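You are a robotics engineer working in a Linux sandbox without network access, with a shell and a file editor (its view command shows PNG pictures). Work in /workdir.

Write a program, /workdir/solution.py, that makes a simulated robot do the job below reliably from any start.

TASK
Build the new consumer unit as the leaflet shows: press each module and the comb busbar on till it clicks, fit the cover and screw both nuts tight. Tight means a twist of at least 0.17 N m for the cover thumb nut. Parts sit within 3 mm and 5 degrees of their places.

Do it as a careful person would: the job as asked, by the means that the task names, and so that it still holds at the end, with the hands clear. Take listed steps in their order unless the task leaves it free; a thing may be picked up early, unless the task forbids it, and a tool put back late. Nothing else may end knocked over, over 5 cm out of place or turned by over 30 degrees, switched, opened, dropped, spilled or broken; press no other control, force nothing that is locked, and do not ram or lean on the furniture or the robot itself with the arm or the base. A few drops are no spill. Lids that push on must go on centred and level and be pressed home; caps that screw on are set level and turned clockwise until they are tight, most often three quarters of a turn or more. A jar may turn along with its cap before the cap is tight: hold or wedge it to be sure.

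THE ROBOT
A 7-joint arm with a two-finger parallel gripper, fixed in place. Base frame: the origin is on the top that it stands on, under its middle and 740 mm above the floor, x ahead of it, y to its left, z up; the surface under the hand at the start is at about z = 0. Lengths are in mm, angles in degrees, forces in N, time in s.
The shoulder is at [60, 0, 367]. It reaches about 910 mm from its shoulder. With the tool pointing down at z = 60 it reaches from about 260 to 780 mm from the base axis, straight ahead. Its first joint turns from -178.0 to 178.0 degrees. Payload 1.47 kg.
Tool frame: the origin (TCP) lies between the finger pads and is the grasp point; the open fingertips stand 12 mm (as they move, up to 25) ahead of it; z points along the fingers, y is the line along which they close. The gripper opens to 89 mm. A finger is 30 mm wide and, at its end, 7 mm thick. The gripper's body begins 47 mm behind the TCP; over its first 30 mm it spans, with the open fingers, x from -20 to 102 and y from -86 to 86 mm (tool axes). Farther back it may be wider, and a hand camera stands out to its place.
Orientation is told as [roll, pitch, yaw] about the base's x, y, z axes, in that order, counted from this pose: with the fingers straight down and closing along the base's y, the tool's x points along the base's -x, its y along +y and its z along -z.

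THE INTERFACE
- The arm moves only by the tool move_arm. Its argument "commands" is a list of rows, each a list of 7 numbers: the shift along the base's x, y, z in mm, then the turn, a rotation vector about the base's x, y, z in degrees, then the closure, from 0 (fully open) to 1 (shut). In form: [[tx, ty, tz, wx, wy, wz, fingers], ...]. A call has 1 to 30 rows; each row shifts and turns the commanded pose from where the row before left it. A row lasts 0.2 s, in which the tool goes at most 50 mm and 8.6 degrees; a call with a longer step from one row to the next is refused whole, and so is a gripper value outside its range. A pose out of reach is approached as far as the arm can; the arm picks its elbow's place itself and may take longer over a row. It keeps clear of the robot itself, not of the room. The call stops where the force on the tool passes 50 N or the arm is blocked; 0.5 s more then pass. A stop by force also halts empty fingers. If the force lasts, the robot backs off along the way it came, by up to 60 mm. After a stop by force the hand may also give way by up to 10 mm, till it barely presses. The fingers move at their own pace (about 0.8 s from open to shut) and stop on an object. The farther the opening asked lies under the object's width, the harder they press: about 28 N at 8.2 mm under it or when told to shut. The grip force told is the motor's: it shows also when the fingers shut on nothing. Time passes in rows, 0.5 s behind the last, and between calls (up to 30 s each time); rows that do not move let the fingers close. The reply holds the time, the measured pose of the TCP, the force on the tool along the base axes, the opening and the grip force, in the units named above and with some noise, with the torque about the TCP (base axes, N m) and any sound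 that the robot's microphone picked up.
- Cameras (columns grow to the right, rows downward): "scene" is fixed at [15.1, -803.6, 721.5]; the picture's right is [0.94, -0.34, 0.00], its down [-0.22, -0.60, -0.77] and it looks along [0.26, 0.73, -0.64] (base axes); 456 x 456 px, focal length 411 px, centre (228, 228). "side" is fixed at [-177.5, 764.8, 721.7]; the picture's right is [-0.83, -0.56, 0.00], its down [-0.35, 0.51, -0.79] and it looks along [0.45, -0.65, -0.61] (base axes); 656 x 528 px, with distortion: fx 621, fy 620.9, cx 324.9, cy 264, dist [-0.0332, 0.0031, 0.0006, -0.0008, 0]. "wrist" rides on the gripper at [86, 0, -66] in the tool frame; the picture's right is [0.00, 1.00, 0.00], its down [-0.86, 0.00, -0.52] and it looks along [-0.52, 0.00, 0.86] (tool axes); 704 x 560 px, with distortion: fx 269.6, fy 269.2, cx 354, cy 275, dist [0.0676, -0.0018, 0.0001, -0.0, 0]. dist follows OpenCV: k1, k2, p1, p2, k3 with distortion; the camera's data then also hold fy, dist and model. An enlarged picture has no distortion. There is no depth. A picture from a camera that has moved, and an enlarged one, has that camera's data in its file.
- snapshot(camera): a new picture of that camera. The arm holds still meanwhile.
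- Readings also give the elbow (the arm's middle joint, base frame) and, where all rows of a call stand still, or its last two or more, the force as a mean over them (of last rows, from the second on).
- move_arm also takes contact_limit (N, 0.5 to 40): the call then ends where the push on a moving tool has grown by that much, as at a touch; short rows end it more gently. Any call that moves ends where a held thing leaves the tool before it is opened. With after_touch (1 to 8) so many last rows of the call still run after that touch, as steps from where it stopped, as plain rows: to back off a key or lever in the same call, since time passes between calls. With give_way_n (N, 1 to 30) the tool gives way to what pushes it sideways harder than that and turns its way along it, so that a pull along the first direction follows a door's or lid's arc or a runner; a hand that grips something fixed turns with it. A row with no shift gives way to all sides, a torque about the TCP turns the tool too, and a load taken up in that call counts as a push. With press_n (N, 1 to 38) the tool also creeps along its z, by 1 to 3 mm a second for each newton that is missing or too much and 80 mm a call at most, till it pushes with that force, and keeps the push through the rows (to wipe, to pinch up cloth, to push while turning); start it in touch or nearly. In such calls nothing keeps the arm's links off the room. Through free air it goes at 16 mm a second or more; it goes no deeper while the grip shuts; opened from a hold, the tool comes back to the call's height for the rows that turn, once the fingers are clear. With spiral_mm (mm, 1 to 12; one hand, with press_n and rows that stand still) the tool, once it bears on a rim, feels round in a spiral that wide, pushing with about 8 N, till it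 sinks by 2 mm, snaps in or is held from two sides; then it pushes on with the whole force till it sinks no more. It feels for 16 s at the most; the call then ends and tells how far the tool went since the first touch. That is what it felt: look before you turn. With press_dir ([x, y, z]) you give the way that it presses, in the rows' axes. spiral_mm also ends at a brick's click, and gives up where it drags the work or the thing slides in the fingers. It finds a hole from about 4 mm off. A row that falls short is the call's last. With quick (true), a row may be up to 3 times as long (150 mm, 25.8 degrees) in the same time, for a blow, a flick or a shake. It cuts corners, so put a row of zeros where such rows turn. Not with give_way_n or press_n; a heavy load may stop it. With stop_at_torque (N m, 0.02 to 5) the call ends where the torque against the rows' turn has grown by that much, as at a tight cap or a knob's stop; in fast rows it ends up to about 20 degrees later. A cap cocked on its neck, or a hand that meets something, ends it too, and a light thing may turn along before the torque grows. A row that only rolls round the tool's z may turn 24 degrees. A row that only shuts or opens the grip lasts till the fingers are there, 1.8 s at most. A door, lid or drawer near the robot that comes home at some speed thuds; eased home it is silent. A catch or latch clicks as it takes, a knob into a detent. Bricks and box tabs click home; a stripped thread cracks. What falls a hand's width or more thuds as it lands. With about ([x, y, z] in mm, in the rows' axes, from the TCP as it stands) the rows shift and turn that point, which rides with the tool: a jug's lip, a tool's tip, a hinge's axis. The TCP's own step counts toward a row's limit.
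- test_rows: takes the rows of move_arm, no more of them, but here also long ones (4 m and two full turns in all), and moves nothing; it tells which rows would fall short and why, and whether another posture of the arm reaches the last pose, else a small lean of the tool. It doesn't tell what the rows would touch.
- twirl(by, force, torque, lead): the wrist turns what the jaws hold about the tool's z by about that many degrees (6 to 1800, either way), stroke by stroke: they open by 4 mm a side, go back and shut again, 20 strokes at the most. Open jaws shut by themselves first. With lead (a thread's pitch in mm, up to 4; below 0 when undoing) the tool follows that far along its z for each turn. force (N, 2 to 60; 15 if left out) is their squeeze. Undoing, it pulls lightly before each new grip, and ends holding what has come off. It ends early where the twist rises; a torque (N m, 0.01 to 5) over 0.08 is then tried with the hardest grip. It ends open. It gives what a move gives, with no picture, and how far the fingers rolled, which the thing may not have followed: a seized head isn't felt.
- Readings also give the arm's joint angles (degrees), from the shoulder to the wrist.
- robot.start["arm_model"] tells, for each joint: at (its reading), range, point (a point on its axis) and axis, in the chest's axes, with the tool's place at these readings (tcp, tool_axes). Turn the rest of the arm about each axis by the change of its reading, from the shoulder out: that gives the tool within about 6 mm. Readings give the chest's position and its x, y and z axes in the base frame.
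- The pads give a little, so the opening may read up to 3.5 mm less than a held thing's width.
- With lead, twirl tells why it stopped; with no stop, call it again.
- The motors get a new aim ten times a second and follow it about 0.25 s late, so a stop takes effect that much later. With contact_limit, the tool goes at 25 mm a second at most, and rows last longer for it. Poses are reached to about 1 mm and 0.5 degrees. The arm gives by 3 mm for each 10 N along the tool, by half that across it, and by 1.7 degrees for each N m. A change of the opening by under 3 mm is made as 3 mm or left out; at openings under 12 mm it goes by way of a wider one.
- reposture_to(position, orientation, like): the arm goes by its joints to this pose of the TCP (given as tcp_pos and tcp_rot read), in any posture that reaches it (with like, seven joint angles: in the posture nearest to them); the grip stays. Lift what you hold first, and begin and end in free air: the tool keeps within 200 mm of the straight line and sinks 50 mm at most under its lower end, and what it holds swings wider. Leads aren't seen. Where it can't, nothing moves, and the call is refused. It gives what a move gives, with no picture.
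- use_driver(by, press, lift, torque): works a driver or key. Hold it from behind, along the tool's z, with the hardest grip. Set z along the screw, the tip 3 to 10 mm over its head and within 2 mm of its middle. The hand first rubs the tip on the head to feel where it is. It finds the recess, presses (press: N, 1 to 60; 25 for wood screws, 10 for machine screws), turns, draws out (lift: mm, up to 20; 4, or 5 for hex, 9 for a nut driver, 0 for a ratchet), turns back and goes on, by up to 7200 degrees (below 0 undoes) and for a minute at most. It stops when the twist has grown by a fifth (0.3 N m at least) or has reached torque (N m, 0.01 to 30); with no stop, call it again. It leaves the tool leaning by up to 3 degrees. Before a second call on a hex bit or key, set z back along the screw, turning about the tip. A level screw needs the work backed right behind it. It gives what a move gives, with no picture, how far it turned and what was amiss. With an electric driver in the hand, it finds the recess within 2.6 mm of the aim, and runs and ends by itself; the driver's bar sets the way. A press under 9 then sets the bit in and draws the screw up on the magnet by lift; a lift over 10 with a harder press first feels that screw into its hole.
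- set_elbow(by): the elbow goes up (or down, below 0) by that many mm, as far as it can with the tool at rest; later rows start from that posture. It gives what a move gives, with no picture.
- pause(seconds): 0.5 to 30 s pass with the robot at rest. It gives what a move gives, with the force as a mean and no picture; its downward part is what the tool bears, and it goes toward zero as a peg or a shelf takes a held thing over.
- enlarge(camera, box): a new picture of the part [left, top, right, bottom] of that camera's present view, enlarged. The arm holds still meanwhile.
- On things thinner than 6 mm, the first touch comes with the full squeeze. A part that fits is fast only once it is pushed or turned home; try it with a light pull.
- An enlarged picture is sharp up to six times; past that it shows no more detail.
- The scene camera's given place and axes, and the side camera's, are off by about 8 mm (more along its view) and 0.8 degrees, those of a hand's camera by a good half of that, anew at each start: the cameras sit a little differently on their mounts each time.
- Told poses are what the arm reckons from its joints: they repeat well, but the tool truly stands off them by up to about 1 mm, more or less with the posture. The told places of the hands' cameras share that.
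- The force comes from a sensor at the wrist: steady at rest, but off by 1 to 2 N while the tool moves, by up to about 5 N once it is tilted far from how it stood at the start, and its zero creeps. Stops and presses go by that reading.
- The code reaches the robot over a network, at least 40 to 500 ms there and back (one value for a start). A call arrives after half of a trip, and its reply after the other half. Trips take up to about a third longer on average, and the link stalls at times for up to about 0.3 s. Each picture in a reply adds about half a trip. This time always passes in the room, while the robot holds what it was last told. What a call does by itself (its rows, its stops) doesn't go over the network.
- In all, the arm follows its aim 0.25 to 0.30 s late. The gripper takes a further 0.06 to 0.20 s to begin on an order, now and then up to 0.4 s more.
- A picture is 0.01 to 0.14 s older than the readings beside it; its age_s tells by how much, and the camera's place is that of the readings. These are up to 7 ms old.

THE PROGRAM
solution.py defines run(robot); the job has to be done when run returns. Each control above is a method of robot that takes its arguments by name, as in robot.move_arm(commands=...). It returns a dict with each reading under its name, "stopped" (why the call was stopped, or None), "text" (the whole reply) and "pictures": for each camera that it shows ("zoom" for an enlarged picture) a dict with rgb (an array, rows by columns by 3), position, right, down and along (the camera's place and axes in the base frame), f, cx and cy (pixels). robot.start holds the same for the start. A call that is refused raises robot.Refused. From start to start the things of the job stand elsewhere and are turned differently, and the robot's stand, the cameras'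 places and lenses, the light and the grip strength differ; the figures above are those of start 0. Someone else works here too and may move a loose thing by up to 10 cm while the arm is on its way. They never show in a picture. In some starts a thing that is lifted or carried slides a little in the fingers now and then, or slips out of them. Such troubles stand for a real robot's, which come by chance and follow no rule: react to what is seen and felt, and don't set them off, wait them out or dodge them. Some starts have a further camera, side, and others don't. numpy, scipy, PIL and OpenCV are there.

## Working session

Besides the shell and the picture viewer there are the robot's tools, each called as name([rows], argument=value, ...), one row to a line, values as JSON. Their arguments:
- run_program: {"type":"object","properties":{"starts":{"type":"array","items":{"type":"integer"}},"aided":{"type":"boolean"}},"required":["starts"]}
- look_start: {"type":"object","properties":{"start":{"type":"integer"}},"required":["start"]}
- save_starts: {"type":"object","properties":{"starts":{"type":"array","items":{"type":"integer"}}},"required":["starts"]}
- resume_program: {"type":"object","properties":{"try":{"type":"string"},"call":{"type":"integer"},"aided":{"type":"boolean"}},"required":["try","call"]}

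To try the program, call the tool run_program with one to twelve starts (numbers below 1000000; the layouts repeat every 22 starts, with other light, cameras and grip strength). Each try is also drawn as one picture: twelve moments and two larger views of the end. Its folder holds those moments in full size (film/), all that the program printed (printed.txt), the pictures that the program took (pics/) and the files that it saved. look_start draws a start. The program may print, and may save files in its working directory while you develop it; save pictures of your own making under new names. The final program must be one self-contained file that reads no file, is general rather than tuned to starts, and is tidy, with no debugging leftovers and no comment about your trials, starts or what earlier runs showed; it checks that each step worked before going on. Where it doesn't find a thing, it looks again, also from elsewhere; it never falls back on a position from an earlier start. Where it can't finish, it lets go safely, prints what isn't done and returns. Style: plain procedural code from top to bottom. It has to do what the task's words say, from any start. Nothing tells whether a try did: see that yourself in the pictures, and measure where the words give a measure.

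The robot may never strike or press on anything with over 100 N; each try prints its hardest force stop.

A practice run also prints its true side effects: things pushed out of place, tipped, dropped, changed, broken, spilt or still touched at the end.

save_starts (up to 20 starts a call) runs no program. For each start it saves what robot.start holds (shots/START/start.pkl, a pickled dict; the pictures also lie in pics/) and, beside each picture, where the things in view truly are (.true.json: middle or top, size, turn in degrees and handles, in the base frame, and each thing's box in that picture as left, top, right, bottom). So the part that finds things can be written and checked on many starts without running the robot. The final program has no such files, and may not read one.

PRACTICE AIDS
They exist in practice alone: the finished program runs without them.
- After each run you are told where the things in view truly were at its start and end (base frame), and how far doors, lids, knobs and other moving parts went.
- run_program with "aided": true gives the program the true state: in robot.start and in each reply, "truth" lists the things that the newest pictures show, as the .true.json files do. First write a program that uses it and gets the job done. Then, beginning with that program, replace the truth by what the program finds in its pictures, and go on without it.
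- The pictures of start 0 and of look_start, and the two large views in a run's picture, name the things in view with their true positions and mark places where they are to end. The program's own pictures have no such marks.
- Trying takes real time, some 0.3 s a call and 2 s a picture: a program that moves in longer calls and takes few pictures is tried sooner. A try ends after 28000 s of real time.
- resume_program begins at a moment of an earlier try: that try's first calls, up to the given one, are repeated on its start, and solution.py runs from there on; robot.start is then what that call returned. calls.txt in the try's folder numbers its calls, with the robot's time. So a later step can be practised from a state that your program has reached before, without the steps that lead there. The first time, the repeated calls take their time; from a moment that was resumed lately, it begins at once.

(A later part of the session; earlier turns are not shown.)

```bash
cd /workdir && cat src/d_detect.py src/e_plan.py
```

```text
# ---------------------------------------------------------------- finding things

def tone(rgb):
    """Red against blue, green against both, and lightness, as logarithms."""
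    return np.log(rgb + 8) @ np.array([[1, -0.5, 1 / 3], [0, 1, 1 / 3], [-1, -0.5, 1 / 3]], np.float32)


def likeness(view, paint):
    """How well each pixel of a view suits a paint, from 0 to 1. Shade may darken a paint more than light brightens it."""
    if paint not in view['likeness']:
        wanted, wooden = tone(RGB[paint]), paint <= PAINT['groove']
        vivid = 0 if wooden else np.hypot(*wanted[:2])
        spread = (0.11, 0.04, 0.5 if paint == PAINT['wood'] else 0.25) if wooden else (0.075 + 0.25 * vivid, 0.035 + 0.14 * vivid, 0.33)
        off = (tone(view['image'] * np.float32(200 / state['white'])) - np.float32(wanted)) / np.float32(spread)
        off[..., 2] = np.maximum(off[..., 2], off[..., 2] * (0.2 if paint == PAINT['black'] else 0.65))
        value = (1 + (off ** 2).sum(2) / 6) ** -3
        view['likeness'][paint] = value if wooden else value * (1 - likeness(view, PAINT['wood']))
    return view['likeness'][paint]


def free_pixels(view, things):
    """1 where a view shows none of the things, else 0."""
    mask, camera = np.ones(view['image'].shape[:2], np.float32), camera_of(view)
    for thing in things + view['hand']:
        for row in thing['shape']:
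            points = apply(thing['pose'], corners(row[None]))
            depth = (points - camera[:3, 3]) @ camera[:3, 2]
            if depth.max() > 10:
                uv = project(view['K'], camera, points + np.maximum(10 - depth, 0)[:, None] * camera[:3, 2])
                cv2.fillConvexPoly(mask, cv2.convexHull(uv.round().astype(np.int32)), 0)
    return mask


def top_view(thing, rest):
    """A resting thing as seen from above: patches (paint, area, sample points) and a ring of points around it."""
    points = apply(rest, corners(thing['shape']))
    step = max(1.5, np.ptp(points, axis=0).max() / 70)
    x, y = np.meshgrid(*[np.arange(points[:, k].min() - 7 * step, points[:, k].max() + 7 * step, step) for k in (0, 1)])
    eye = np.array([0, 0, 1e5])
    rays = unit(np.c_[x.ravel(), y.ravel(), 0 * x.ravel()] - eye)
    depth, paint, owner = trace([{'shape': thing['shape'], 'pose': rest}], eye, rays)
    random, patches = np.random.default_rng(0), []
    for p in np.unique(paint[owner == 0]):
        cells = np.flatnonzero(cv2.erode(((owner == 0) & (paint == p)).reshape(x.shape).astype(np.uint8), np.ones((2, 2))))
        if len(cells) > 3 and (p == thing['paint'] or p not in (PAINT['grey'], PAINT['brass'], PAINT['copper'])):
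            some = random.permutation(cells)[:int(1.2 * len(cells) ** 0.5)]
            patches.append((p, len(cells) * step ** 2, eye + depth[some, None] * rays[some]))
    away = cv2.distanceTransform((owner != 0).reshape(x.shape).astype(np.uint8), cv2.DIST_L2, 3)
    ring = random.permutation(np.flatnonzero((away > 2.5) & (away < 5)))[:36]
    return patches, np.c_[x.ravel()[ring], y.ravel()[ring], np.full(len(ring), max(points[:, 2].min(), 0))]


def bench_margin(points):
    """How far inside the bench's outline points lie."""
    return -(points[..., :2] @ state['bench'][:, :2].T + state['bench'][:, 2]).max(-1)


def find_bench(chart):
    """The outline of the widest stretch of wood on a map, as the equations of its sides."""
    wood = cv2.morphologyEx((layer(chart, PAINT['wood'], 0)[0] > 0.4).astype(np.uint8), cv2.MORPH_OPEN, np.ones((3, 3)))
    _, labels, sizes, _ = cv2.connectedComponentsWithStats(cv2.morphologyEx(wood, cv2.MORPH_CLOSE, np.ones((7, 7))))
    return ConvexHull(chart['grid'][labels == 1 + sizes[1:, cv2.CC_STAT_AREA].argmax()]).equations


def make_map(views, known, centre, radius, cell):
    """A square of the bench, with each view's pixels that the known things leave free."""
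    ticks = np.arange(-radius, radius, cell)
    grid = np.stack(np.meshgrid(centre[0] + ticks, centre[1] + ticks), 2).astype(np.float32)
    return {'views': views, 'free': [free_pixels(view, known) for view in views], 'grid': grid, 'cell': cell,
            'bench': bench_margin(grid) > 15, 'layers': {}}


def layer(chart, paint, z):
    """The mean and the least likeness to a paint, over the views, of the map's points at height z."""
    key = (paint, 4 * round(z / 4))
    if key not in chart['layers']:
        grid, cell = chart['grid'], chart['cell']
        total, count, least = 0.15, 0.5, np.ones(grid.shape[:2], np.float32)
        for view, free in zip(chart['views'], chart['free']):
            camera = inv(camera_of(view))
            warp = view['K'] @ np.c_[cell * camera[:3, :2], apply(camera, [*grid[0, 0], key[1]])]
            value, shown = (cv2.warpPerspective(image, warp, grid.shape[:2], flags=cv2.INTER_LINEAR | cv2.WARP_INVERSE_MAP)
                            for image in (likeness(view, paint), free))
            total, count, least = total + value * shown, count + shown, np.minimum(least, value + 1 - shown)
        chart['layers'][key] = total / count, np.where(count > 1, least, 0.4)
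    return chart['layers'][key]


def guesses(thing, rest, chart):
    """The likeliest poses of a thing in one resting pose, with their scores."""
    patches, ring = top_view(thing, rest)
    cell, size, radius = chart['cell'], len(chart['grid']), np.linalg.norm(ring[:, :2], axis=1).max()
    paint, area, body = max(patches, key=lambda patch: patch[1])
    rough = cv2.blur(layer(chart, paint, np.median(body[:, 2]))[0], (int(1.6 * radius / cell) | 1,) * 2)
    likely = (rough > 0.4 * area / (1.6 * radius) ** 2) & chart['bench']
    stride = 2 if likely.sum() > 5000 and radius > 40 else 1
    v, u = np.nonzero(likely[::stride, ::stride])
    if not len(u):
        return []
    at, yaws = (v * size + u) * stride, np.arange(0, 360, 7.5)
    cos, sin = np.cos(np.radians(yaws))[:, None], np.sin(np.radians(yaws))[:, None]

    def mean(points, paint, kind):
        offsets = [np.round((x * sin + y * cos) / cell) * size + np.round((x * cos - y * sin) / cell) for x, y, _ in points]
        return sum(layer(chart, paint, z)[kind].take(at + offset.astype(int), mode='clip')
                   for offset, z in zip(offsets, points[:, 2])) / len(points)

    scores = area ** 0.35 * np.log(1.03 - mean(ring, paint, 1))
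    for p, extent, points in patches:
        common = 0.08 if np.hypot(*tone(RGB[p])[:2]) > 0.4 else 0.3
        scores += extent ** 0.35 * np.log((0.03 + mean(points, p, 0)) / common)
    places, found = chart['grid'].reshape(-1, 2)[at], []
    for _ in range(4):
        k, i = np.unravel_index(scores.argmax(), scores.shape)
        found.append((scores[k, i], shift(*places[i]) @ turn(z=yaws[k]) @ rest))
        alike = np.cos(np.radians(yaws - yaws[k])) > (-2 if thing['shape'][:, 7].all() else 0.5)
        scores[np.ix_(alike, np.linalg.norm(places - places[i], axis=1) < 0.6 * radius)] = -np.inf
    return found


def agreement(thing, views, others):
    """How well the views' colours suit a thing at its pose, from 0 to 1; small paints count for much, a hidden thing for little."""
    sums, counts, shown = np.zeros(len(RGB)), np.zeros(len(RGB)), 0.0
    for view in views:
        camera, K = camera_of(view), view['K']
        uv = project(K, camera, apply(thing['pose'], corners(thing['shape'])))
        u, v = (a.ravel().round().astype(int) for a in np.meshgrid(*np.linspace(uv.min(0), uv.max(0), 45).T))
        rays = unit(np.c_[u, v, np.ones(len(u))] @ inv(K).T) @ camera[:3, :3].T
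        depth, paint, _ = trace([thing], camera[:3, 3], rays)
        seen = np.isfinite(depth) & (u >= 0) & (v >= 0) & (u < view['image'].shape[1]) & (v < view['image'].shape[0])
        seen[seen] = depth[seen] < trace(others + view['hand'], camera[:3, 3], rays[seen])[0]
        shown = max(shown, seen.sum() / max(np.isfinite(depth).sum(), 1))
        for p in np.unique(paint[seen]):
            cells = seen & (paint == p)
            sums[p] += likeness(view, p)[v[cells], u[cells]].sum()
            counts[p] += cells.sum()
    counts[PAINT['copper']] = 0
    weights = counts ** 0.35 * (counts > 0.004 * counts.sum())
    return min(1, 2 * shown) * np.exp(weights @ np.log(0.03 + sums / np.maximum(counts, 1)) / max(weights.sum(), 1))


def best_views(thing, views, count=3):
    """The views that show a thing largest and most of it."""
    def worth(view):
        camera, size = camera_of(view), np.array(view['image'].shape[1::-1])
        uv = project(view['K'], camera, apply(thing['pose'], corners(thing['shape'])))
        return ((uv > 0) & (uv < size * (1, 0.9))).all(1).mean() * view['K'][0, 0] / np.linalg.norm(camera[:3, 3] - middle(thing))
    return sorted(views, key=worth, reverse=True)[:count]


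def judge(thing, T, views, others, reach):
    """Fit a thing that rests about at T. Gives how sure it is, from 0 to 1, and the pose."""
    trial = dict(thing, pose=T)
    views = best_views(trial, views)
    trial['pose'], edges, _ = fit(trial, views, others, (reach, reach, state['height_slack'], 0.3, 0.3, 6), reach * np.array([1, 0.8, 0.6, 0.4, 0.3]))
    return np.sqrt(edges * agreement(trial, views, others)), trial['pose']


def plausible(thing, T, others):
    """Nothing stands inside another thing, the leaflet faces the robot, and only the block holds the busbar upright."""
    block = things['block']['pose']
    if thing['name'] == 'leaflet' and T[:2, 2] @ T[:2, 3] > 0:
        return False
    if thing['name'] == 'busbar' and T[2, 2] > 0.95 and block is not None and apart(T, block)[0] > 40:
        return False
    return clearance(thing['solid'], T, others)[0] > -max(8, size_of(thing) / 10)


def search(thing, chart, others, rests):
    """A thing's likeliest pose on a map, and how sure that is; the best find is tried again turned and shifted a little."""
    size = size_of(thing)
    reach, poses = max(2 * chart['cell'], size / 14), [] if thing['pose'] is None else [thing['pose']]
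    for rest in rests:
        poses += [T for score, T in guesses(thing, rest, chart) if score > -3]
    poses, best = [T for T in poses if plausible(thing, T, others)], (0.0, None)
    for _ in range(3):
        sure, T = max([best] + [judge(thing, T, chart['views'], others, reach) for T in poses], key=lambda found: found[0])
        if sure < best[0] + 0.03:
            break
        best, centre = (sure, T), pose(rot(z=heading(T)), middle(dict(thing, pose=T)))
        nudges = [np.eye(4), turn(z=12), turn(z=-12)] + [shift(*(s * size / 9 * np.eye(3)[k])) for s in (-1, 1) for k in (0, 1)]
        poses = [centre @ nudge @ inv(centre) @ T for nudge in nudges]
    return sure, T
# ---------------------------------------------------------------- the arm and its paths

JOINT_POINTS = np.array([[60, 0, 367], [60, 0, 367], [60, 0, 660], [112.5, 0, 660],
                         [35, 0, 1002.5], [35, 0, 1002.5], [-41, 0, 1099.5]])
JOINT_LIMITS = np.array([[-171, -112, -171, 1, -173, -91, -169], [171, 114, 171, 179.5, 173, 174, 169]])
TOOL_AT_ZERO = pose(rot(z=180), (-41, 0, 1249.3))
CAMERA_ON_TOOL = pose(rot(z=90) @ rot(x=-31.13), (86.41, 0, -66.13))
DOWN = turn(y=180)
TRAVEL_HEIGHT = 120


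def arm(joints):
    """Tool poses, joint points and joint axes for rows of joint angles."""
    T, points, axes = np.tile(np.eye(4), (len(joints), 1, 1)), [], []
    for i, point in enumerate(JOINT_POINTS):
        axis = np.eye(3)[2 - i % 2]
        points.append(T[:, :3, :3] @ point + T[:, :3, 3])
        axes.append(T[:, :3, :3] @ axis)
        T[:, :3, :3] = T[:, :3, :3] @ Rotation.from_rotvec(joints[:, i, None] * axis, degrees=True).as_matrix()
        T[:, :3, 3] = points[-1] - T[:, :3, :3] @ point
    return T @ TOOL_AT_ZERO, np.stack(points, 1), np.stack(axes, 1)


def solve(tools, seeds):
    """Joint angles that reach the tool poses, from the seeds on, and what each posture costs; inf if it fails."""
    joints, ease = np.array(seeds, float), np.array([1, 1, 0.05, 1, 1, 1, 1])
    for _ in range(35):
        T, points, axes = arm(joints)
        twist = Rotation.from_matrix(tools[:, :3, :3] @ T[:, :3, :3].transpose(0, 2, 1)).as_rotvec()
        error = np.c_[tools[:, :3, 3] - T[:, :3, 3], 200 * twist]
        J = np.concatenate([np.cross(axes, T[:, None, :3, 3] - points), 200 * axes], 2) * ease[:, None]
        step = np.degrees(J @ np.linalg.solve(J.transpose(0, 2, 1) @ J + 50 * np.eye(6), error[..., None]))[..., 0] * ease
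        joints += step * np.minimum(1, 25 / np.abs(step).max(1, keepdims=True).clip(1e-9))
        joints[:, :6], joints[:, 6] = joints[:, :6].clip(*JOINT_LIMITS[:, :6]), (joints[:, 6] + 180) % 360 - 180
    margin = np.minimum(joints - JOINT_LIMITS[0], JOINT_LIMITS[1] - joints)
    cost = (joints[:, 4] / 110) ** 2 + np.exp(-margin / 8).sum(1) + np.exp(-np.abs(joints[:, 5]) / 10)
    return joints, np.where((np.linalg.norm(error, axis=1) < 0.5) & (margin[:, 6] >= 0), cost, np.inf)


def postures(tools):
    """The best elbow-up posture for each tool pose, and its cost."""
    wrist = tools[:, :3, 3] - 240 * tools[:, :3, 2] - JOINT_POINTS[0]
    facing = np.degrees(np.arctan2(wrist[:, 1], wrist[:, 0]))[:, None] * np.eye(7)[0]
    wrists = np.array([[0, 5, 0, 115, 0, 60, 0], [0, 5, 0, 115, 140, -60, 0], [0, 5, 0, 115, -140, -60, 0]])
    joints, cost = solve(np.tile(tools, (3, 1, 1)), (facing + wrists[:, None]).reshape(-1, 7))
    best = cost.reshape(3, -1).argmin(0) * len(tools) + np.arange(len(tools))
    return joints[best], cost[best]


def lowest(shape, poses):
    return (poses[..., 2, :3] @ corners(shape).T).min(-1) + poses[..., 2, 3]


def link_gaps(joints):
    """How far the forearm and the wrist's housings keep off everything in these postures."""
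    _, points, axes = arm(joints)
    centres = [points[:, 3] + share * (points[:, 4] - points[:, 3]) for share in (0, 0.35, 0.7)]
    centres += [points[:, 5] + side * axes[:, 5] for side in (-30, 30)] + [points[:, 6] - back * axes[:, 6] for back in (50, 100)]
    gaps = clearance(box(45, 45, 45)[None], [shift(*point) for point in np.vstack(centres)], obstacles(things['column']))
    return np.minimum(gaps.reshape(len(centres), -1), np.array(centres)[:, :, 2] - 45).min(0)


def span(a, b):
    """How far apart two postures are; the joints near the hand count for less."""
    return np.abs((b - a) * (1, 1, 1, 1, 0.6, 0.6, 0.3)).max(-1)


def route(start, goal, gap, part=None):
    """Postures that lead from one posture to another, above the bench's things and around the tall ones."""
    bodies = [(hand_shape(gap), np.eye(4))] + ([(part['solid'], part['in_hand'])] if part else [])

    def gaps(joints):
        tools = arm(joints)[0]
        heights = np.min([lowest(shape, tools @ T) for shape, T in bodies], 0) - TRAVEL_HEIGHT + 35
        rooms = np.min([clearance(shape, tools @ T, obstacles(part)) for shape, T in bodies], 0)
        return np.c_[heights, rooms, link_gaps(joints) + 8]

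    def clear(a, b):
        joints = np.linspace(a, b, int(span(a, b) / 2.5) + 2)
        near_ends = [end - 3 + 0.1 * np.abs(joints - q).max(1, keepdims=True) for end, q in zip(ends, (start, goal))]
        return (gaps(joints) > np.minimum(*near_ends).clip(None, 20)).all()

    ends, random = gaps(np.array([start, goal])), np.random.default_rng()
    trees, path = [[[start]], [[goal]]], [start, goal] if clear(start, goal) else None
    for n in range(800):
        if path:
            break
        stray = min(2, 0.3 + n / 80) * random.normal((0, -5, 0, 0, 0, 0, 0), (15, 15, 0, 18, 20, 20, 30))
        aim = (start + random.random(7) * (goal - start) + stray).clip(*JOINT_LIMITS)
        branch = min(trees[n % 2], key=lambda way: span(way[-1], aim))
        tip = branch[-1] + (aim - branch[-1]) * min(1, 30 / span(branch[-1], aim))
        if clear(branch[-1], tip):
            trees[n % 2].append(branch + [tip])
            rest = min(trees[1 - n % 2], key=lambda way: span(way[-1], tip))
            if clear(tip, rest[-1]):
                path = (branch + [tip] + rest[::-1])[::1 - 2 * (n % 2)]
    if path is None:
        raise RuntimeError('there is no clear way for the arm')
    stops = [0]
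    while stops[-1] < len(path) - 1:
        stops.append(next(k for k in range(len(path) - 1, stops[-1], -1) if k == stops[-1] + 1 or clear(path[stops[-1]], path[k])))
    return [path[k] for k in stops[1:]]


# ---------------------------------------------------------------- grips and carries

def make_grips(part, zones, sideways):
    """The ways to grip a part. A zone is the box between the pads, the axis along which they close, and its turn.

    Each grip has the tool's pose in the part's frame, the width gripped, and a cost that falls with the area held.
    """
    tools, widths, costs = [], [], []
    for zone, axis, frame in zones:
        ends, across = zone[:6].reshape(2, 3), np.eye(3)[axis]
        width = np.ptp(ends[:, axis])
        patch = np.array(list(itertools.product(*[[0] if k == axis else np.linspace(-0.46, 0.46, 12) for k in range(3)])))
        patch = apply(frame, ends.mean(0) + patch * np.ptp(ends, axis=0))
        first = np.array([0, 0, -1.0] if axis < 2 else [1.0, 0, 0])
        base = frame @ pose(np.c_[np.cross(across, first), across, first], ends.mean(0))
        for flip, lean, depth, aside in itertools.product((0, 180), range(0, 360, 15), (-4, -1.5, 1, 3, 5, 7.5, 12, 17), sideways):
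            T = base @ turn(z=flip) @ turn(y=lean) @ shift(aside, 0, depth - fingertip(width))
            on_pad = apply(inv(T), patch) - (0, 0, fingertip(width))
            held = (np.abs(on_pad[:, 0]) < 14) & (on_pad[:, 2] < -0.5) & (on_pad[:, 2] > -35)
            area = held.mean() * np.prod(np.ptp(ends, axis=0)) / width
            if area > 45:
                lever = np.linalg.norm(patch[held].mean(0) - bounds(part['shape']).mean(0))
                tools.append(T)
                widths.append(width)
                costs.append(150 / area + abs(on_pad[held, 0].mean()) / 25 + lever / 60)
    grips = {'tool': np.array(tools), 'width': np.array(widths), 'cost': np.array(costs)}
    free = np.zeros(len(tools), bool)
    for width in set(widths):
        some = grips['width'] == width
        free[some] = clearance(hand_shape(width + 4), grips['tool'][some], [dict(part, pose=np.eye(4))], 3.0) > 1.6
    return chosen_grips(grips, free)


def chosen_grips(grips, chosen):
    return {key: values[chosen] for key, values in grips.items()}


def prepare(part, seats, stages, zones, sideways, lean):
    """Give a part its seats in the unit's frame, the stops on the way down to them, and its grips.

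    A part is seated with a grip on its first zone, in which the tool leans by the given angle at most.
    """
    part.update(seats=seats, stages=stages, grips=make_grips(part, zones, sideways), lean=lean, width=None,
                seating_width=np.ptp(zones[0][0][:6].reshape(2, 3)[:, zones[0][1]]))


def prepare_parts():
    for name, (x, ways, colour) in MODULES.items():
        half = 9 * ways - 0.2
        zones = [(box(half, 22.5, (47, 65.8)), 1, turn()), (box(half, 22.5, (25, 65.8)), 0, turn())]
        zones += [(box(half, (24 * s, 43 * s), (0, 45.9)), 2, turn()) for s in (-1, 1)]
        prepare(things[name], [shift(x, 0, 29.1)], [(2, 14), (0.2, 8)] if colour else [(2, 26), (0, 8)], zones, (-8.5, 0, 8.5), 8)
    zones = [(box(7.8, (-15.6, 3.9), (13, 22.3)), 0, turn()), (box(7.8, (-24.4, 1.1), (7, 11)), 1, turn(x=-28.7)),
             (box(7.8, (-15.6, 5.75), (8.3, 12.7)), 1, turn())]
    prepare(things['busbar'], [shift(18, -34.9, 66.7)], [(0, 30), (0, 12)], zones, (-14, -10, -5, 0, 5, 10, 14), 20)
    prepare(things['cover'], [shift(z=25.8)], [(0, 45), (0, 18)], [(box(20, (38.1, 53.8), (67, 81.2)), 1, turn())], (0,), 50)
    for name, x in NUTS.items():
        zones = [(box(8, 12.5, (11, 20.2)), 1, turn(z=yaw)) for yaw in range(0, 180, 30)]
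        prepare(things[name], [shift(x, 0, 92.4) @ turn(z=yaw) for yaw in range(0, 360, 30)], [(0, 30), (0, 14)], zones, (0,), 8)


def grip_costs(tools, widths, others):
    """What the tool poses cost for their lean and their tightness; inf where the hand doesn't fit."""
    costs = np.where(tools[:, 2, 2] < -0.2, (np.degrees(np.arccos(np.clip(-tools[:, 2, 2], -1, 1))) / 50) ** 2, np.inf)
    for width, slack in itertools.product(set(widths), (0, 8)):
        hand, some = hand_shape(width + slack), np.flatnonzero((widths == width) & np.isfinite(costs))
        height = lowest(hand, tools[some])
        costs[some] += np.where(height > 1.2, 0.5 / height.clip(1), np.inf)
        some = some[height > 1.2]
        room = clearance(hand, tools[some], others, 12.0)
        costs[some] += np.where(room > 1.2, 1.5 / room.clip(1), np.inf)
    return costs


def way_out(T, joints, grip, width, part):
    """A straight or bent path from the tool pose T up to free air, clear with the part and with an open hand."""
    resting = dict(part, pose=T @ inv(grip))
    others = obstacles(part)
    outward = unit(np.r_[T[:2, 3] - JOINT_POINTS[0, :2], 0])
    inward = 0.7 * outward * np.sign(450 - np.linalg.norm(T[:2, 3] - JOINT_POINTS[0, :2]))
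    rise = TRAVEL_HEIGHT - min(lowest(hand_shape(width), T), lowest(part['solid'], resting['pose']))
    up = np.array([0, 0, 1.0])
    for first, direction in ((20, up), (20, -T[:3, 2]), (20, up + inward), (5, -T[:3, 2])):
        if direction[2] < 0.4:
            continue
        corner, hover = first * up, first * up + direction / direction[2] * max(rise - first, 25)
        steps = np.vstack([np.linspace(0, corner, 3), np.linspace(corner, hover, 14)[1:]])
        tools = np.array([shift(*step) @ T for step in steps])
        load = clearance(part['solid'], tools @ inv(grip), others, 3.0)
        gaps = [gap for gap in (width + 20, width + 13, width + 8) if gap < 88
                and clearance(hand_shape(gap), tools, others, 9.0).min() > (1.2 if gap < width + 9 else 4)
                and clearance(hand_shape(gap), tools, [resting], 3.0).min() > 1 and lowest(hand_shape(gap), T) > 1]
        if gaps and load.min() > min(1, load[0]) - 1.5:
            path, cost = solve(tools, np.tile(joints, (len(tools), 1)))
            if np.isfinite(cost).all() and np.abs(np.diff(path, axis=0)).max() < 12 and link_gaps(path).min() > 12:
                return {'corner': shift(*corner), 'hover': shift(*hover), 'joints': path[-1], 'gap': gaps[0]}
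    return None


def plan_carry(part, grips, targets):
    """Choose one of the grips and one of the target poses for a part, with the ways to take it and to set it down."""
    others, held = obstacles(part), state['held'] is part
    if not held and len(grips['tool']):
        grips = dict(grips, cost=grips['cost'] + grip_costs(part['pose'] @ grips['tool'], grips['width'], others))
        grips = chosen_grips(grips, np.isfinite(grips['cost']))
    if not len(grips['tool']) or not targets:
        return None
    starts, effort = (state['joints'][None], 0) if held else postures(part['pose'] @ grips['tool'])
    tools = (np.array([T for T, _ in targets])[:, None] @ grips['tool']).reshape(-1, 4, 4)
    target_of, grip_of = np.divmod(np.arange(len(tools)), len(grips['tool']))
    rough = (np.array([cost for _, cost in targets])[:, None] + grips['cost'] + effort).ravel()
    rank = rough + np.where(tools[:, 2, 2] < -0.2, 2 + 2 * tools[:, 2, 2], np.inf)
    order, picks = np.argsort(rank)[:min(6000, np.isfinite(rank).sum())], {}
    for first in range(0, len(order), 300):
        batch = order[first:first + 300]
        total = rough[batch] + grip_costs(tools[batch], grips['width'][grip_of[batch]], others)
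        batch, total = batch[np.isfinite(total)], total[np.isfinite(total)]
        if not len(batch):
            continue
        joints, effort = postures(tools[batch])
        total += effort + np.abs(joints - starts[grip_of[batch]]).max(1) / 400
        for k in np.argsort(total)[:min(40, np.isfinite(total).sum())]:
            i = grip_of[batch[k]]
            grip, width = grips['tool'][i], grips['width'][i]
            if i not in picks:
                picks[i] = held or way_out(part['pose'] @ grip, starts[i], grip, width, part)
            place = picks[i] and way_out(tools[batch[k]], joints[k], grip, width, part)
            if place:
                return {'grip': grip, 'width': width, 'pick': picks[i], 'place': place, 'target': targets[target_of[batch[k]]][0]}
    return None


def free_spots(part):
    """Places on the bench with room around them, within easy reach, and their costs; the best few."""
    points = np.stack(np.meshgrid(np.arange(-600, 700, 30), np.arange(-700, 700, 30), [0]), 3).reshape(-1, 3)
    reach, size = np.linalg.norm(points[:, :2] - JOINT_POINTS[0, :2], axis=1), size_of(part) / 2
    keep = (reach > 290) & (reach < 600) & (bench_margin(points) > size + 40)
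    points, reach = points[keep], reach[keep]
    room = clearance(box(1, 1, (0, 150))[None], [shift(*point) for point in points], obstacles(part), 300.0) - size
    costs = np.where(room > 15, 50 / room.clip(1, 90), np.inf) + 80 / (bench_margin(points) - size).clip(1, 200)
    costs += np.abs(reach - 440) / 300 + np.linalg.norm(points - middle(part), axis=1) / 600
    spots = []
    while len(spots) < 4 and np.isfinite(costs).any():
        spots.append((points[costs.argmin()], costs.min()))
        costs[np.linalg.norm(points - spots[-1][0], axis=1) < 80] = np.inf
    return spots


def plan_aside(part, grips):
    """A carry that leaves a part on a free spot of the bench, upright if it can be."""
    spots = free_spots(part)
    for rest in sorted(part['rests'], key=lambda T: -round(T[2, 2], 1)):
        if lowest(part['shape'], rest) < 1:
            plan = plan_carry(part, grips, [(shift(*point) @ turn(z=yaw) @ rest, cost) for point, cost in spots for yaw in range(0, 360, 30)])
            if plan:
                return dict(plan, final=False)
    return None


def held_grip(part):
    return {'tool': inv(part['in_hand'])[None], 'width': np.array([part['width']]), 'cost': np.zeros(1)}


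def plan_step(part):
    """The carry that takes a part to its seat; failing that, one that leaves it better placed on the bench."""
    grips = held_grip(part) if state['held'] is part else part['grips']
    seating = (grips['tool'][:, 2, 2] < -np.cos(np.radians(part['lean']))) & (grips['width'] == part['seating_width'])
    plan = plan_carry(part, chosen_grips(grips, seating), [(things['unit']['pose'] @ T, 0) for T in part['seats']])
    plan = dict(plan, final=True) if plan else plan_aside(part, grips)
    if plan is None:
        raise RuntimeError('there is no way to move it')
    return plan


def viewpoints(thing, count):
    """Postures that show a thing well from differing sides, in the order in which to visit them."""
    centre, distance, tools = middle(thing), 220 + 0.3 * size_of(thing), []
    for yaw, slope, far in itertools.product(range(0, 360, 30), (0, 20, 40), (1, 1.3)):
        camera = turn(z=yaw) @ turn(x=180 - slope) @ shift(z=-distance * far)
        tools.append(shift(*centre) @ camera @ inv(CAMERA_ON_TOOL))
    tools, hand = np.array(tools), hand_shape(88)
    tools = tools[(lowest(hand, tools) > TRAVEL_HEIGHT) & (clearance(hand, tools, obstacles()) > 30)]
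    joints, costs = postures(tools)
    eyes, marks = (tools @ CAMERA_ON_TOOL)[:, :3, 3], apply(thing['pose'], corners(np.r_[bounds(thing['shape']).ravel()][None]))
    marks = centre + 0.7 * (marks - centre)
    hidden = [np.mean(trace(scenery(thing), eye, unit(marks - eye))[0] < np.linalg.norm(marks - eye, axis=1) - 25) for eye in eyes]
    rays = unit(eyes - centre)
    costs += 4 * np.array(hidden) + np.linalg.norm(eyes - centre, axis=1) / distance + 2 * (1 - rays[:, 2]) + np.where((link_gaps(joints) > 20) & (joints[:, 3] < 170), 0, np.inf)
    chosen, last = [], state['joints']
    while len(chosen) < count and np.isfinite(costs).any():
        k = np.argmin(costs + np.abs(joints - last).max(1) / 300)
        chosen.append(joints[k])
        last = joints[k]
        costs += 2 * np.exp(-(np.linalg.norm(rays - rays[k], axis=1) / 0.4) ** 2) + 0.7 * np.exp(-((joints[:, 6] - last[6]) / 50) ** 2)
    return chosen
```

```bash
cd /workdir && cat src/f_motion.py src/g_steps.py src/z_dev.py
```

```text
# ---------------------------------------------------------------- moving and looking

def note(reply):
    """Keep a reply's readings; a held part rides with the tool."""
    state['tool'] = pose(Rotation.from_euler('xyz', reply['tcp_rot'], degrees=True).as_matrix(), reply['tcp_pos']) @ DOWN
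    state['joints'], state['gap'] = np.array(reply['joint angles']), reply['finger_gap']
    state['heard'] += ' '.join(line for line in reply['text'].splitlines() if line.startswith('heard'))
    if state['held']:
        state['held']['pose'] = state['tool'] @ state['held']['in_hand']
    return reply


def glide(robot, T, speed=150, rest=0, **options):
    """Move the tool straight to the pose T."""
    offset, twist = T[:3, 3] - state['tool'][:3, 3], rotvec(T[:3, :3] @ state['tool'][:3, :3].T)
    count = min(30 - rest, 1 + int(max(np.linalg.norm(offset) / (0.2 * speed), np.linalg.norm(twist) / 6)))
    rows = [[*offset / count, *twist / count, state['closure']]] * count + [[0] * 6 + [state['closure']]] * rest
    return note(robot.move_arm(commands=np.array(rows).tolist(), **options))


def settle(robot, T, tolerance=0.45):
    """Close in on the pose T. The joints move in small jerks, so a small error is only half corrected at a time."""
    for _ in range(4):
        distance, angle = apart(T, state['tool'])
        if distance < tolerance and angle < tolerance:
            break
        share, now = (1 if max(distance, angle) > 1.5 else 0.5), state['tool']
        step = pose(rot(*share * rotvec(T[:3, :3] @ now[:3, :3].T)) @ now[:3, :3], now[:3, 3] + share * (T - now)[:3, 3])
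        glide(robot, step, 60, rest=1)


def set_gap(robot, gap):
    state['closure'] = float(np.clip(1 - gap / 88.7, 0, 1))
    return note(robot.move_arm(commands=[[0] * 6 + [state['closure']]] * 3))


def check_hold():
    """Raise if the part that should be in the hand has left it."""
    if state['held'] and state['gap'] < state['held']['width'] - 5:
        state['held'] = None
        raise RuntimeError('it slipped out of the fingers')


def lift(robot, height):
    """Raise the hand, and what it holds, straight up to a height."""
    low = lowest(hand_shape(state['gap']), state['tool'])
    if state['held']:
        low = min(low, lowest(state['held']['solid'], state['held']['pose']))
    glide(robot, shift(z=max(0, height - low)) @ state['tool'], 80, rest=2)


def swing(robot, joints):
    """Go to a posture by the joints, in pieces short enough to keep to the straight way between the postures."""
    ahead = list(np.linspace(state['joints'], joints, 2 + int(span(state['joints'], joints) / 70)))
    while len(ahead) > 1:
        T = arm(ahead[1][None])[0][0]
        angles = Rotation.from_matrix((T @ DOWN)[:3, :3]).as_euler('xyz', degrees=True)
        try:
            reply = note(robot.reposture_to(position=T[:3, 3].tolist(), orientation=angles.tolist(), like=ahead[1].tolist()))
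        except robot.Refused:
            if span(*ahead[:2]) > 6:
                ahead.insert(1, np.mean(ahead[:2], 0))
                continue
            reply = glide(robot, T)
        check_hold()
        if apart(T, state['tool'])[0] > 15:
            raise RuntimeError(f"the arm stopped on its way ({reply['stopped']})")
        ahead.pop(0)


def travel(robot, joints):
    for posture in route(state['joints'], joints, state['gap'], state['held']):
        swing(robot, posture)


def look(robot, points=None):
    """An enlarged picture from the hand camera that holds the given points, or the middle of its view."""
    size, frame = np.array([704, 560]), np.array([[140, 40], [630, 432]])
    if points is not None:
        uv = project(state['lens'], state['tool'] @ CAMERA_ON_TOOL @ state['mount'], points).clip(0, size)
        half = size / 2 * np.clip(((np.ptp(uv, axis=0) + 16) / size).max(), 0.18, 1)
        frame = ((uv.min(0) + uv.max(0)) / 2).clip(half, size - half) + [-half, half]
    picture = robot.enlarge(camera='wrist', box=frame.round().astype(int).ravel().tolist())['pictures']['zoom']
    axes = Rotation.from_matrix(np.c_[picture['right'], picture['down'], picture['along']]).as_matrix()
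    told = pose(axes, picture['position'] - state['camera_offset'])
    hand = {'shape': hand_shape(state['gap'])[:-2], 'pose': told @ inv(CAMERA_ON_TOOL)}
    return {'image': cv2.GaussianBlur(picture['rgb'].astype(np.float32), (0, 0), 0.8), 'K': lens_of(picture),
            'told': told, 'hand': [hand], 'likeness': {}}


def lens_of(picture):
    return np.array([[picture['f'], 0, picture['cx'] - 0.5], [0, picture.get('fy', picture['f']), picture['cy'] - 0.5], [0, 0, 1]])


def around(thing, margin):
    """The corners of a thing's box, widened on the level by a margin."""
    points = apply(thing['pose'], corners(bounds(thing['shape']).reshape(1, 6)))
    return (points[:, None] + margin * np.array([[1, 0, 0], [-1, 0, 0], [0, 1, 0], [0, -1, 0]])).reshape(-1, 3)


def survey(robot, radius):
    """Pictures of the whole bench, from a ring high above it."""
    cameras = np.array([shift(x=JOINT_POINTS[0, 0]) @ turn(z=bearing) @ shift(radius, 0, 500) @ turn(x=180) for bearing in range(-120, 91, 30)])
    stops, costs = postures(cameras @ inv(CAMERA_ON_TOOL))
    views = []
    for joints in stops[np.isfinite(costs)][::-1 if state['tool'][1, 3] > 0 else 1]:
        travel(robot, joints)
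        views.append(look(robot))
    return views


# ---------------------------------------------------------------- getting to know the bench

def begin(robot):
    things.clear()
    things.update(make_parts())
    add_fixture('pedestal', [box((-215, 141), (-130, 219), (70, 101), 'slate'), disc(0, 0, 110, (0, 70), 'slate'),
                          disc(-90, 180, 45, (101, 1200), 'slate')])
    add_fixture('column', [disc(60, 0, 65, (101, 430), 'white')])
    prepare_parts()
    state.update(held=None, heard='', built=['unit'], closure=0.0, mount=np.eye(4), height_slack=10, bench=np.array([[0, 0, -1e3]]))
    note(robot.start)
    picture = robot.start['pictures']['wrist']
    state['lens'] = lens_of(picture)
    state['camera_offset'] = picture['position'] - (state['tool'] @ CAMERA_ON_TOOL)[:3, 3]


def same_way(thing, T, model):
    """The blanking module looks alike both ways round: of its two poses, take the one that is like the model pose."""
    if thing['name'] == BLANK and model is not None and T[:3, 1] @ model[:3, 1] < 0:
        return T @ turn(z=180)
    return T


def find(thing, views, least, centre=(250, 0), radius=900):
    """Search the views for a thing around a place, and keep its pose if it shows."""
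    known, cell = scenery(thing), (3 if radius > 400 else 2) * (2 if size_of(thing) > 200 else 1)
    sure, T = search(thing, make_map(views, known, centre, radius, cell), known, thing['rests'])
    log('find', thing, T, sure)
    if sure > least:
        thing['pose'] = same_way(thing, T, thing['pose'])
    return sure > least


def find_large_things(views):
    pixels = np.vstack([view['image'][:400:4, ::4].reshape(-1, 3) for view in views])
    state['white'] = np.median(pixels[pixels.min(1) > np.percentile(pixels.min(1), 91)], 0)
    state['bench'] = find_bench(make_map(views, scenery(), (250, 0), 950, 6))
    for name in ('unit', 'leaflet', 'cover'):
        find(things[name], views, SURE / 3)


def take_stock(views):
    """Search views of the whole bench for everything that is still loose."""
    for thing in things.values():
        if 'rests' in thing and thing['name'] not in state['built']:
            find(thing, views, 0.7 * SURE)


def mark_stands():
    """Modules that stand in a row do so in a slotted stand, which is in the hand's way as well."""
    upright = [things[name] for name in MODULES if things[name]['pose'] is not None and things[name]['pose'][2, 2] > 0.9]
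    while upright:
        T = upright[0]['pose'] @ shift(z=-upright[0]['pose'][2, 3])
        places = apply(inv(T), [module['pose'][:3, 3] for module in upright])
        in_row = (np.abs(places[:, 0]) < 165) & (np.abs(places[:, 1]) < 8 + 0.1 * np.abs(places[:, 0]))
        if in_row.sum() > 1:
            row = places[in_row][np.argsort(places[in_row, 0])]
            frame = T @ shift(*row[0, :2]) @ turn(z=np.degrees(np.arctan2(*(row[-1] - row[0])[1::-1])))
            add_fixture(f"stand of the {upright[0]['name']}", [box((-24, np.ptp(row[:, 0]) + 24), 51, (0, 22), 'pine')], frame, False)
            for module in itertools.compress(upright, in_row):
                module['pose'] = same_way(module, module['pose'], T)
        upright = [module for module, taken in zip(upright, in_row) if not taken]


def calibrate(robot):
    """Find the unit's exact pose and the camera's true place on the hand, from pictures all round the unit."""
    base, views, fits = things['unit'], [], []
    for joints in viewpoints(base, 6):
        travel(robot, joints)
        views.append(look(robot, around(base, 15)))
    find(base, views, 0, middle(base), 400)
    for yaw in (0, 180):
        trial = dict(base, pose=shift(*base['pose'][:2, 3]) @ turn(z=heading(base['pose']) + yaw))
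        fits.append(fit(trial, views, scenery(base), (10, 10, 0.5, 0.1, 0.1, 3), (14, 12, 10, 8, 6, 5, 4, 3, 2, 2, 1.5, 1, 1), mount_slack=(6, 0.7)))
    base['pose'], edges, state['mount'] = max(fits, key=lambda found: found[1])
    log('calibration', [round(float(f[1]), 2) for f in fits], state['mount'][:3, 3], rotvec(state['mount'][:3, :3]), base['pose'][:3, 3], heading(base['pose']))
    state['height_slack'] = 0.1
    if edges < 0.55:
        raise RuntimeError("the unit's base can't be made out")


def mark_wall():
    """Keep out of what lies beyond the bench's back edge."""
    T, steps = things['unit']['pose'], np.arange(300, 900, 10)
    on_bench = bench_margin(apply(T, steps[:, None] * [0, 1, 0])) > 0
    back = steps[on_bench].max(initial=400)
    log('wall', back)
    add_fixture('wall', [box(1500, (back, back + 80), (0, 1500))], T, False)


import pickle, time, traceback
np.set_printoptions(precision=1, suppress=True, linewidth=200)
DEV = {'views': [], 'truth': [], 'tag': '', 't': 0, 'calls': 0, 'log': [], 'last': None}
_look, _note, _swing, _run = look, note, swing, run
def _fmt(x):
    if isinstance(x, (float, np.floating)): return '%.2f' % x
    if isinstance(x, tuple): x = np.array(x)
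    if isinstance(x, np.ndarray) and x.shape == (4, 4): return '%s %s' % (x[:3, 3], rotvec(x[:3, :3]))
    return str(x).replace('\n', ' | ')
def log(*a):
    a = list(a)
    if a[0] == 'reach':
        if not a[1]: return
        a[1] = 'TOUCH' if 'force on the tool changed' in a[1] else a[1]
    if a[0] == 'in hand':
        part, H = a[2:]; change = H @ inv(part['in_hand']); c = apply(part['in_hand'], bounds(part['shape']).mean(0))
        a[2:] = [apply(change, c) - c, rotvec(change[:3, :3])]
    elif len(a) > 2 and isinstance(a[1], dict):
        T = a[2]
        a[1:3] = [a[1]['name'][:8], None if T is None else '%s yaw %.0f up %s' % (middle(dict(a[1], pose=T)).round(1), heading(T), T[2, :3].round(1))]
    if a[0] == '=====': DEV['tag'] = a[1]
    DEV['log'].append('[%d v%d %.0fs] ' % (DEV['calls'], len(DEV['views']) - 1, DEV['t']) + ' '.join(_fmt(x) for x in a))
def look(robot, points=None):
    v = _look(robot, points)
    DEV['views'].append(dict(jpg=cv2.imencode('.jpg', v['image'].round().astype(np.uint8), [1, 95, cv2.IMWRITE_JPEG_SAMPLING_FACTOR, cv2.IMWRITE_JPEG_SAMPLING_FACTOR_444])[1], K=v['K'], told=v['told'], hand=v['hand'], tag=DEV['tag'], mount=state['mount'],
                             poses={n: t['pose'] for n, t in things.items()}, held=state['held'] and state['held']['name'], t=DEV['t'], tool=state['tool'], joints=state['joints'], gap=state['gap'], built=list(state['built']), truth=DEV.get('lasttruth'), call=DEV['calls']))
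    return v
def swing(robot, joints):
    _swing(robot, joints)
    if np.abs(joints - state['joints'])[[1, 3, 4, 5, 6]].max() > 15: log('swing off', joints.round(), state['joints'].round())
class Spy:
    def __init__(self, robot): self.r = robot
    def __getattr__(self, name):
        f = getattr(self.r, name)
        if name in ('start', 'Refused'): return f
        def call(**k):
            r = f(**k); DEV['calls'] += 1; DEV['t'] = r.get('time_s', DEV['t'])
            if 'truth' in r: DEV['lasttruth'] = r['truth']
            if name != 'enlarge': DEV['reply'] = r
            if len(DEV['views']) < 14: DEV['truth'] += r.get('truth', [])
            s = [l for l in r['text'].split('\n') if any(w in l.lower() for w in ('sound', 'thud', 'click', 'crack', 'heard'))]
            if s: log('SOUND', s)
            if r.get('stopped') and 'contact_limit' not in k: log('STOP', name, r['stopped'], r.get('tcp_pos'), r.get('finger_gap'))
            return r
        return call
def run(robot):
    t0 = time.process_time(); DEV['tag'] = 'survey'
    try:
        _run(Spy(robot))
    except Exception:
        print(traceback.format_exc()[-500:]); log(traceback.format_exc())
    finally:
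        log('cpu', time.process_time() - t0, 'built', len(state['built']) - 1); print(DEV['log'][-1])
        open('log.txt', 'w').write('\n'.join(DEV['log']) + '\n')
        pickle.dump(dict(views=DEV['views'], truth=DEV['truth'], state={k: v for k, v in state.items() if k != 'held'},
                         things={n: {k: v for k, v in t.items() if k != 'grips'} for n, t in things.items()}), open('o.pkl', 'wb'))
```

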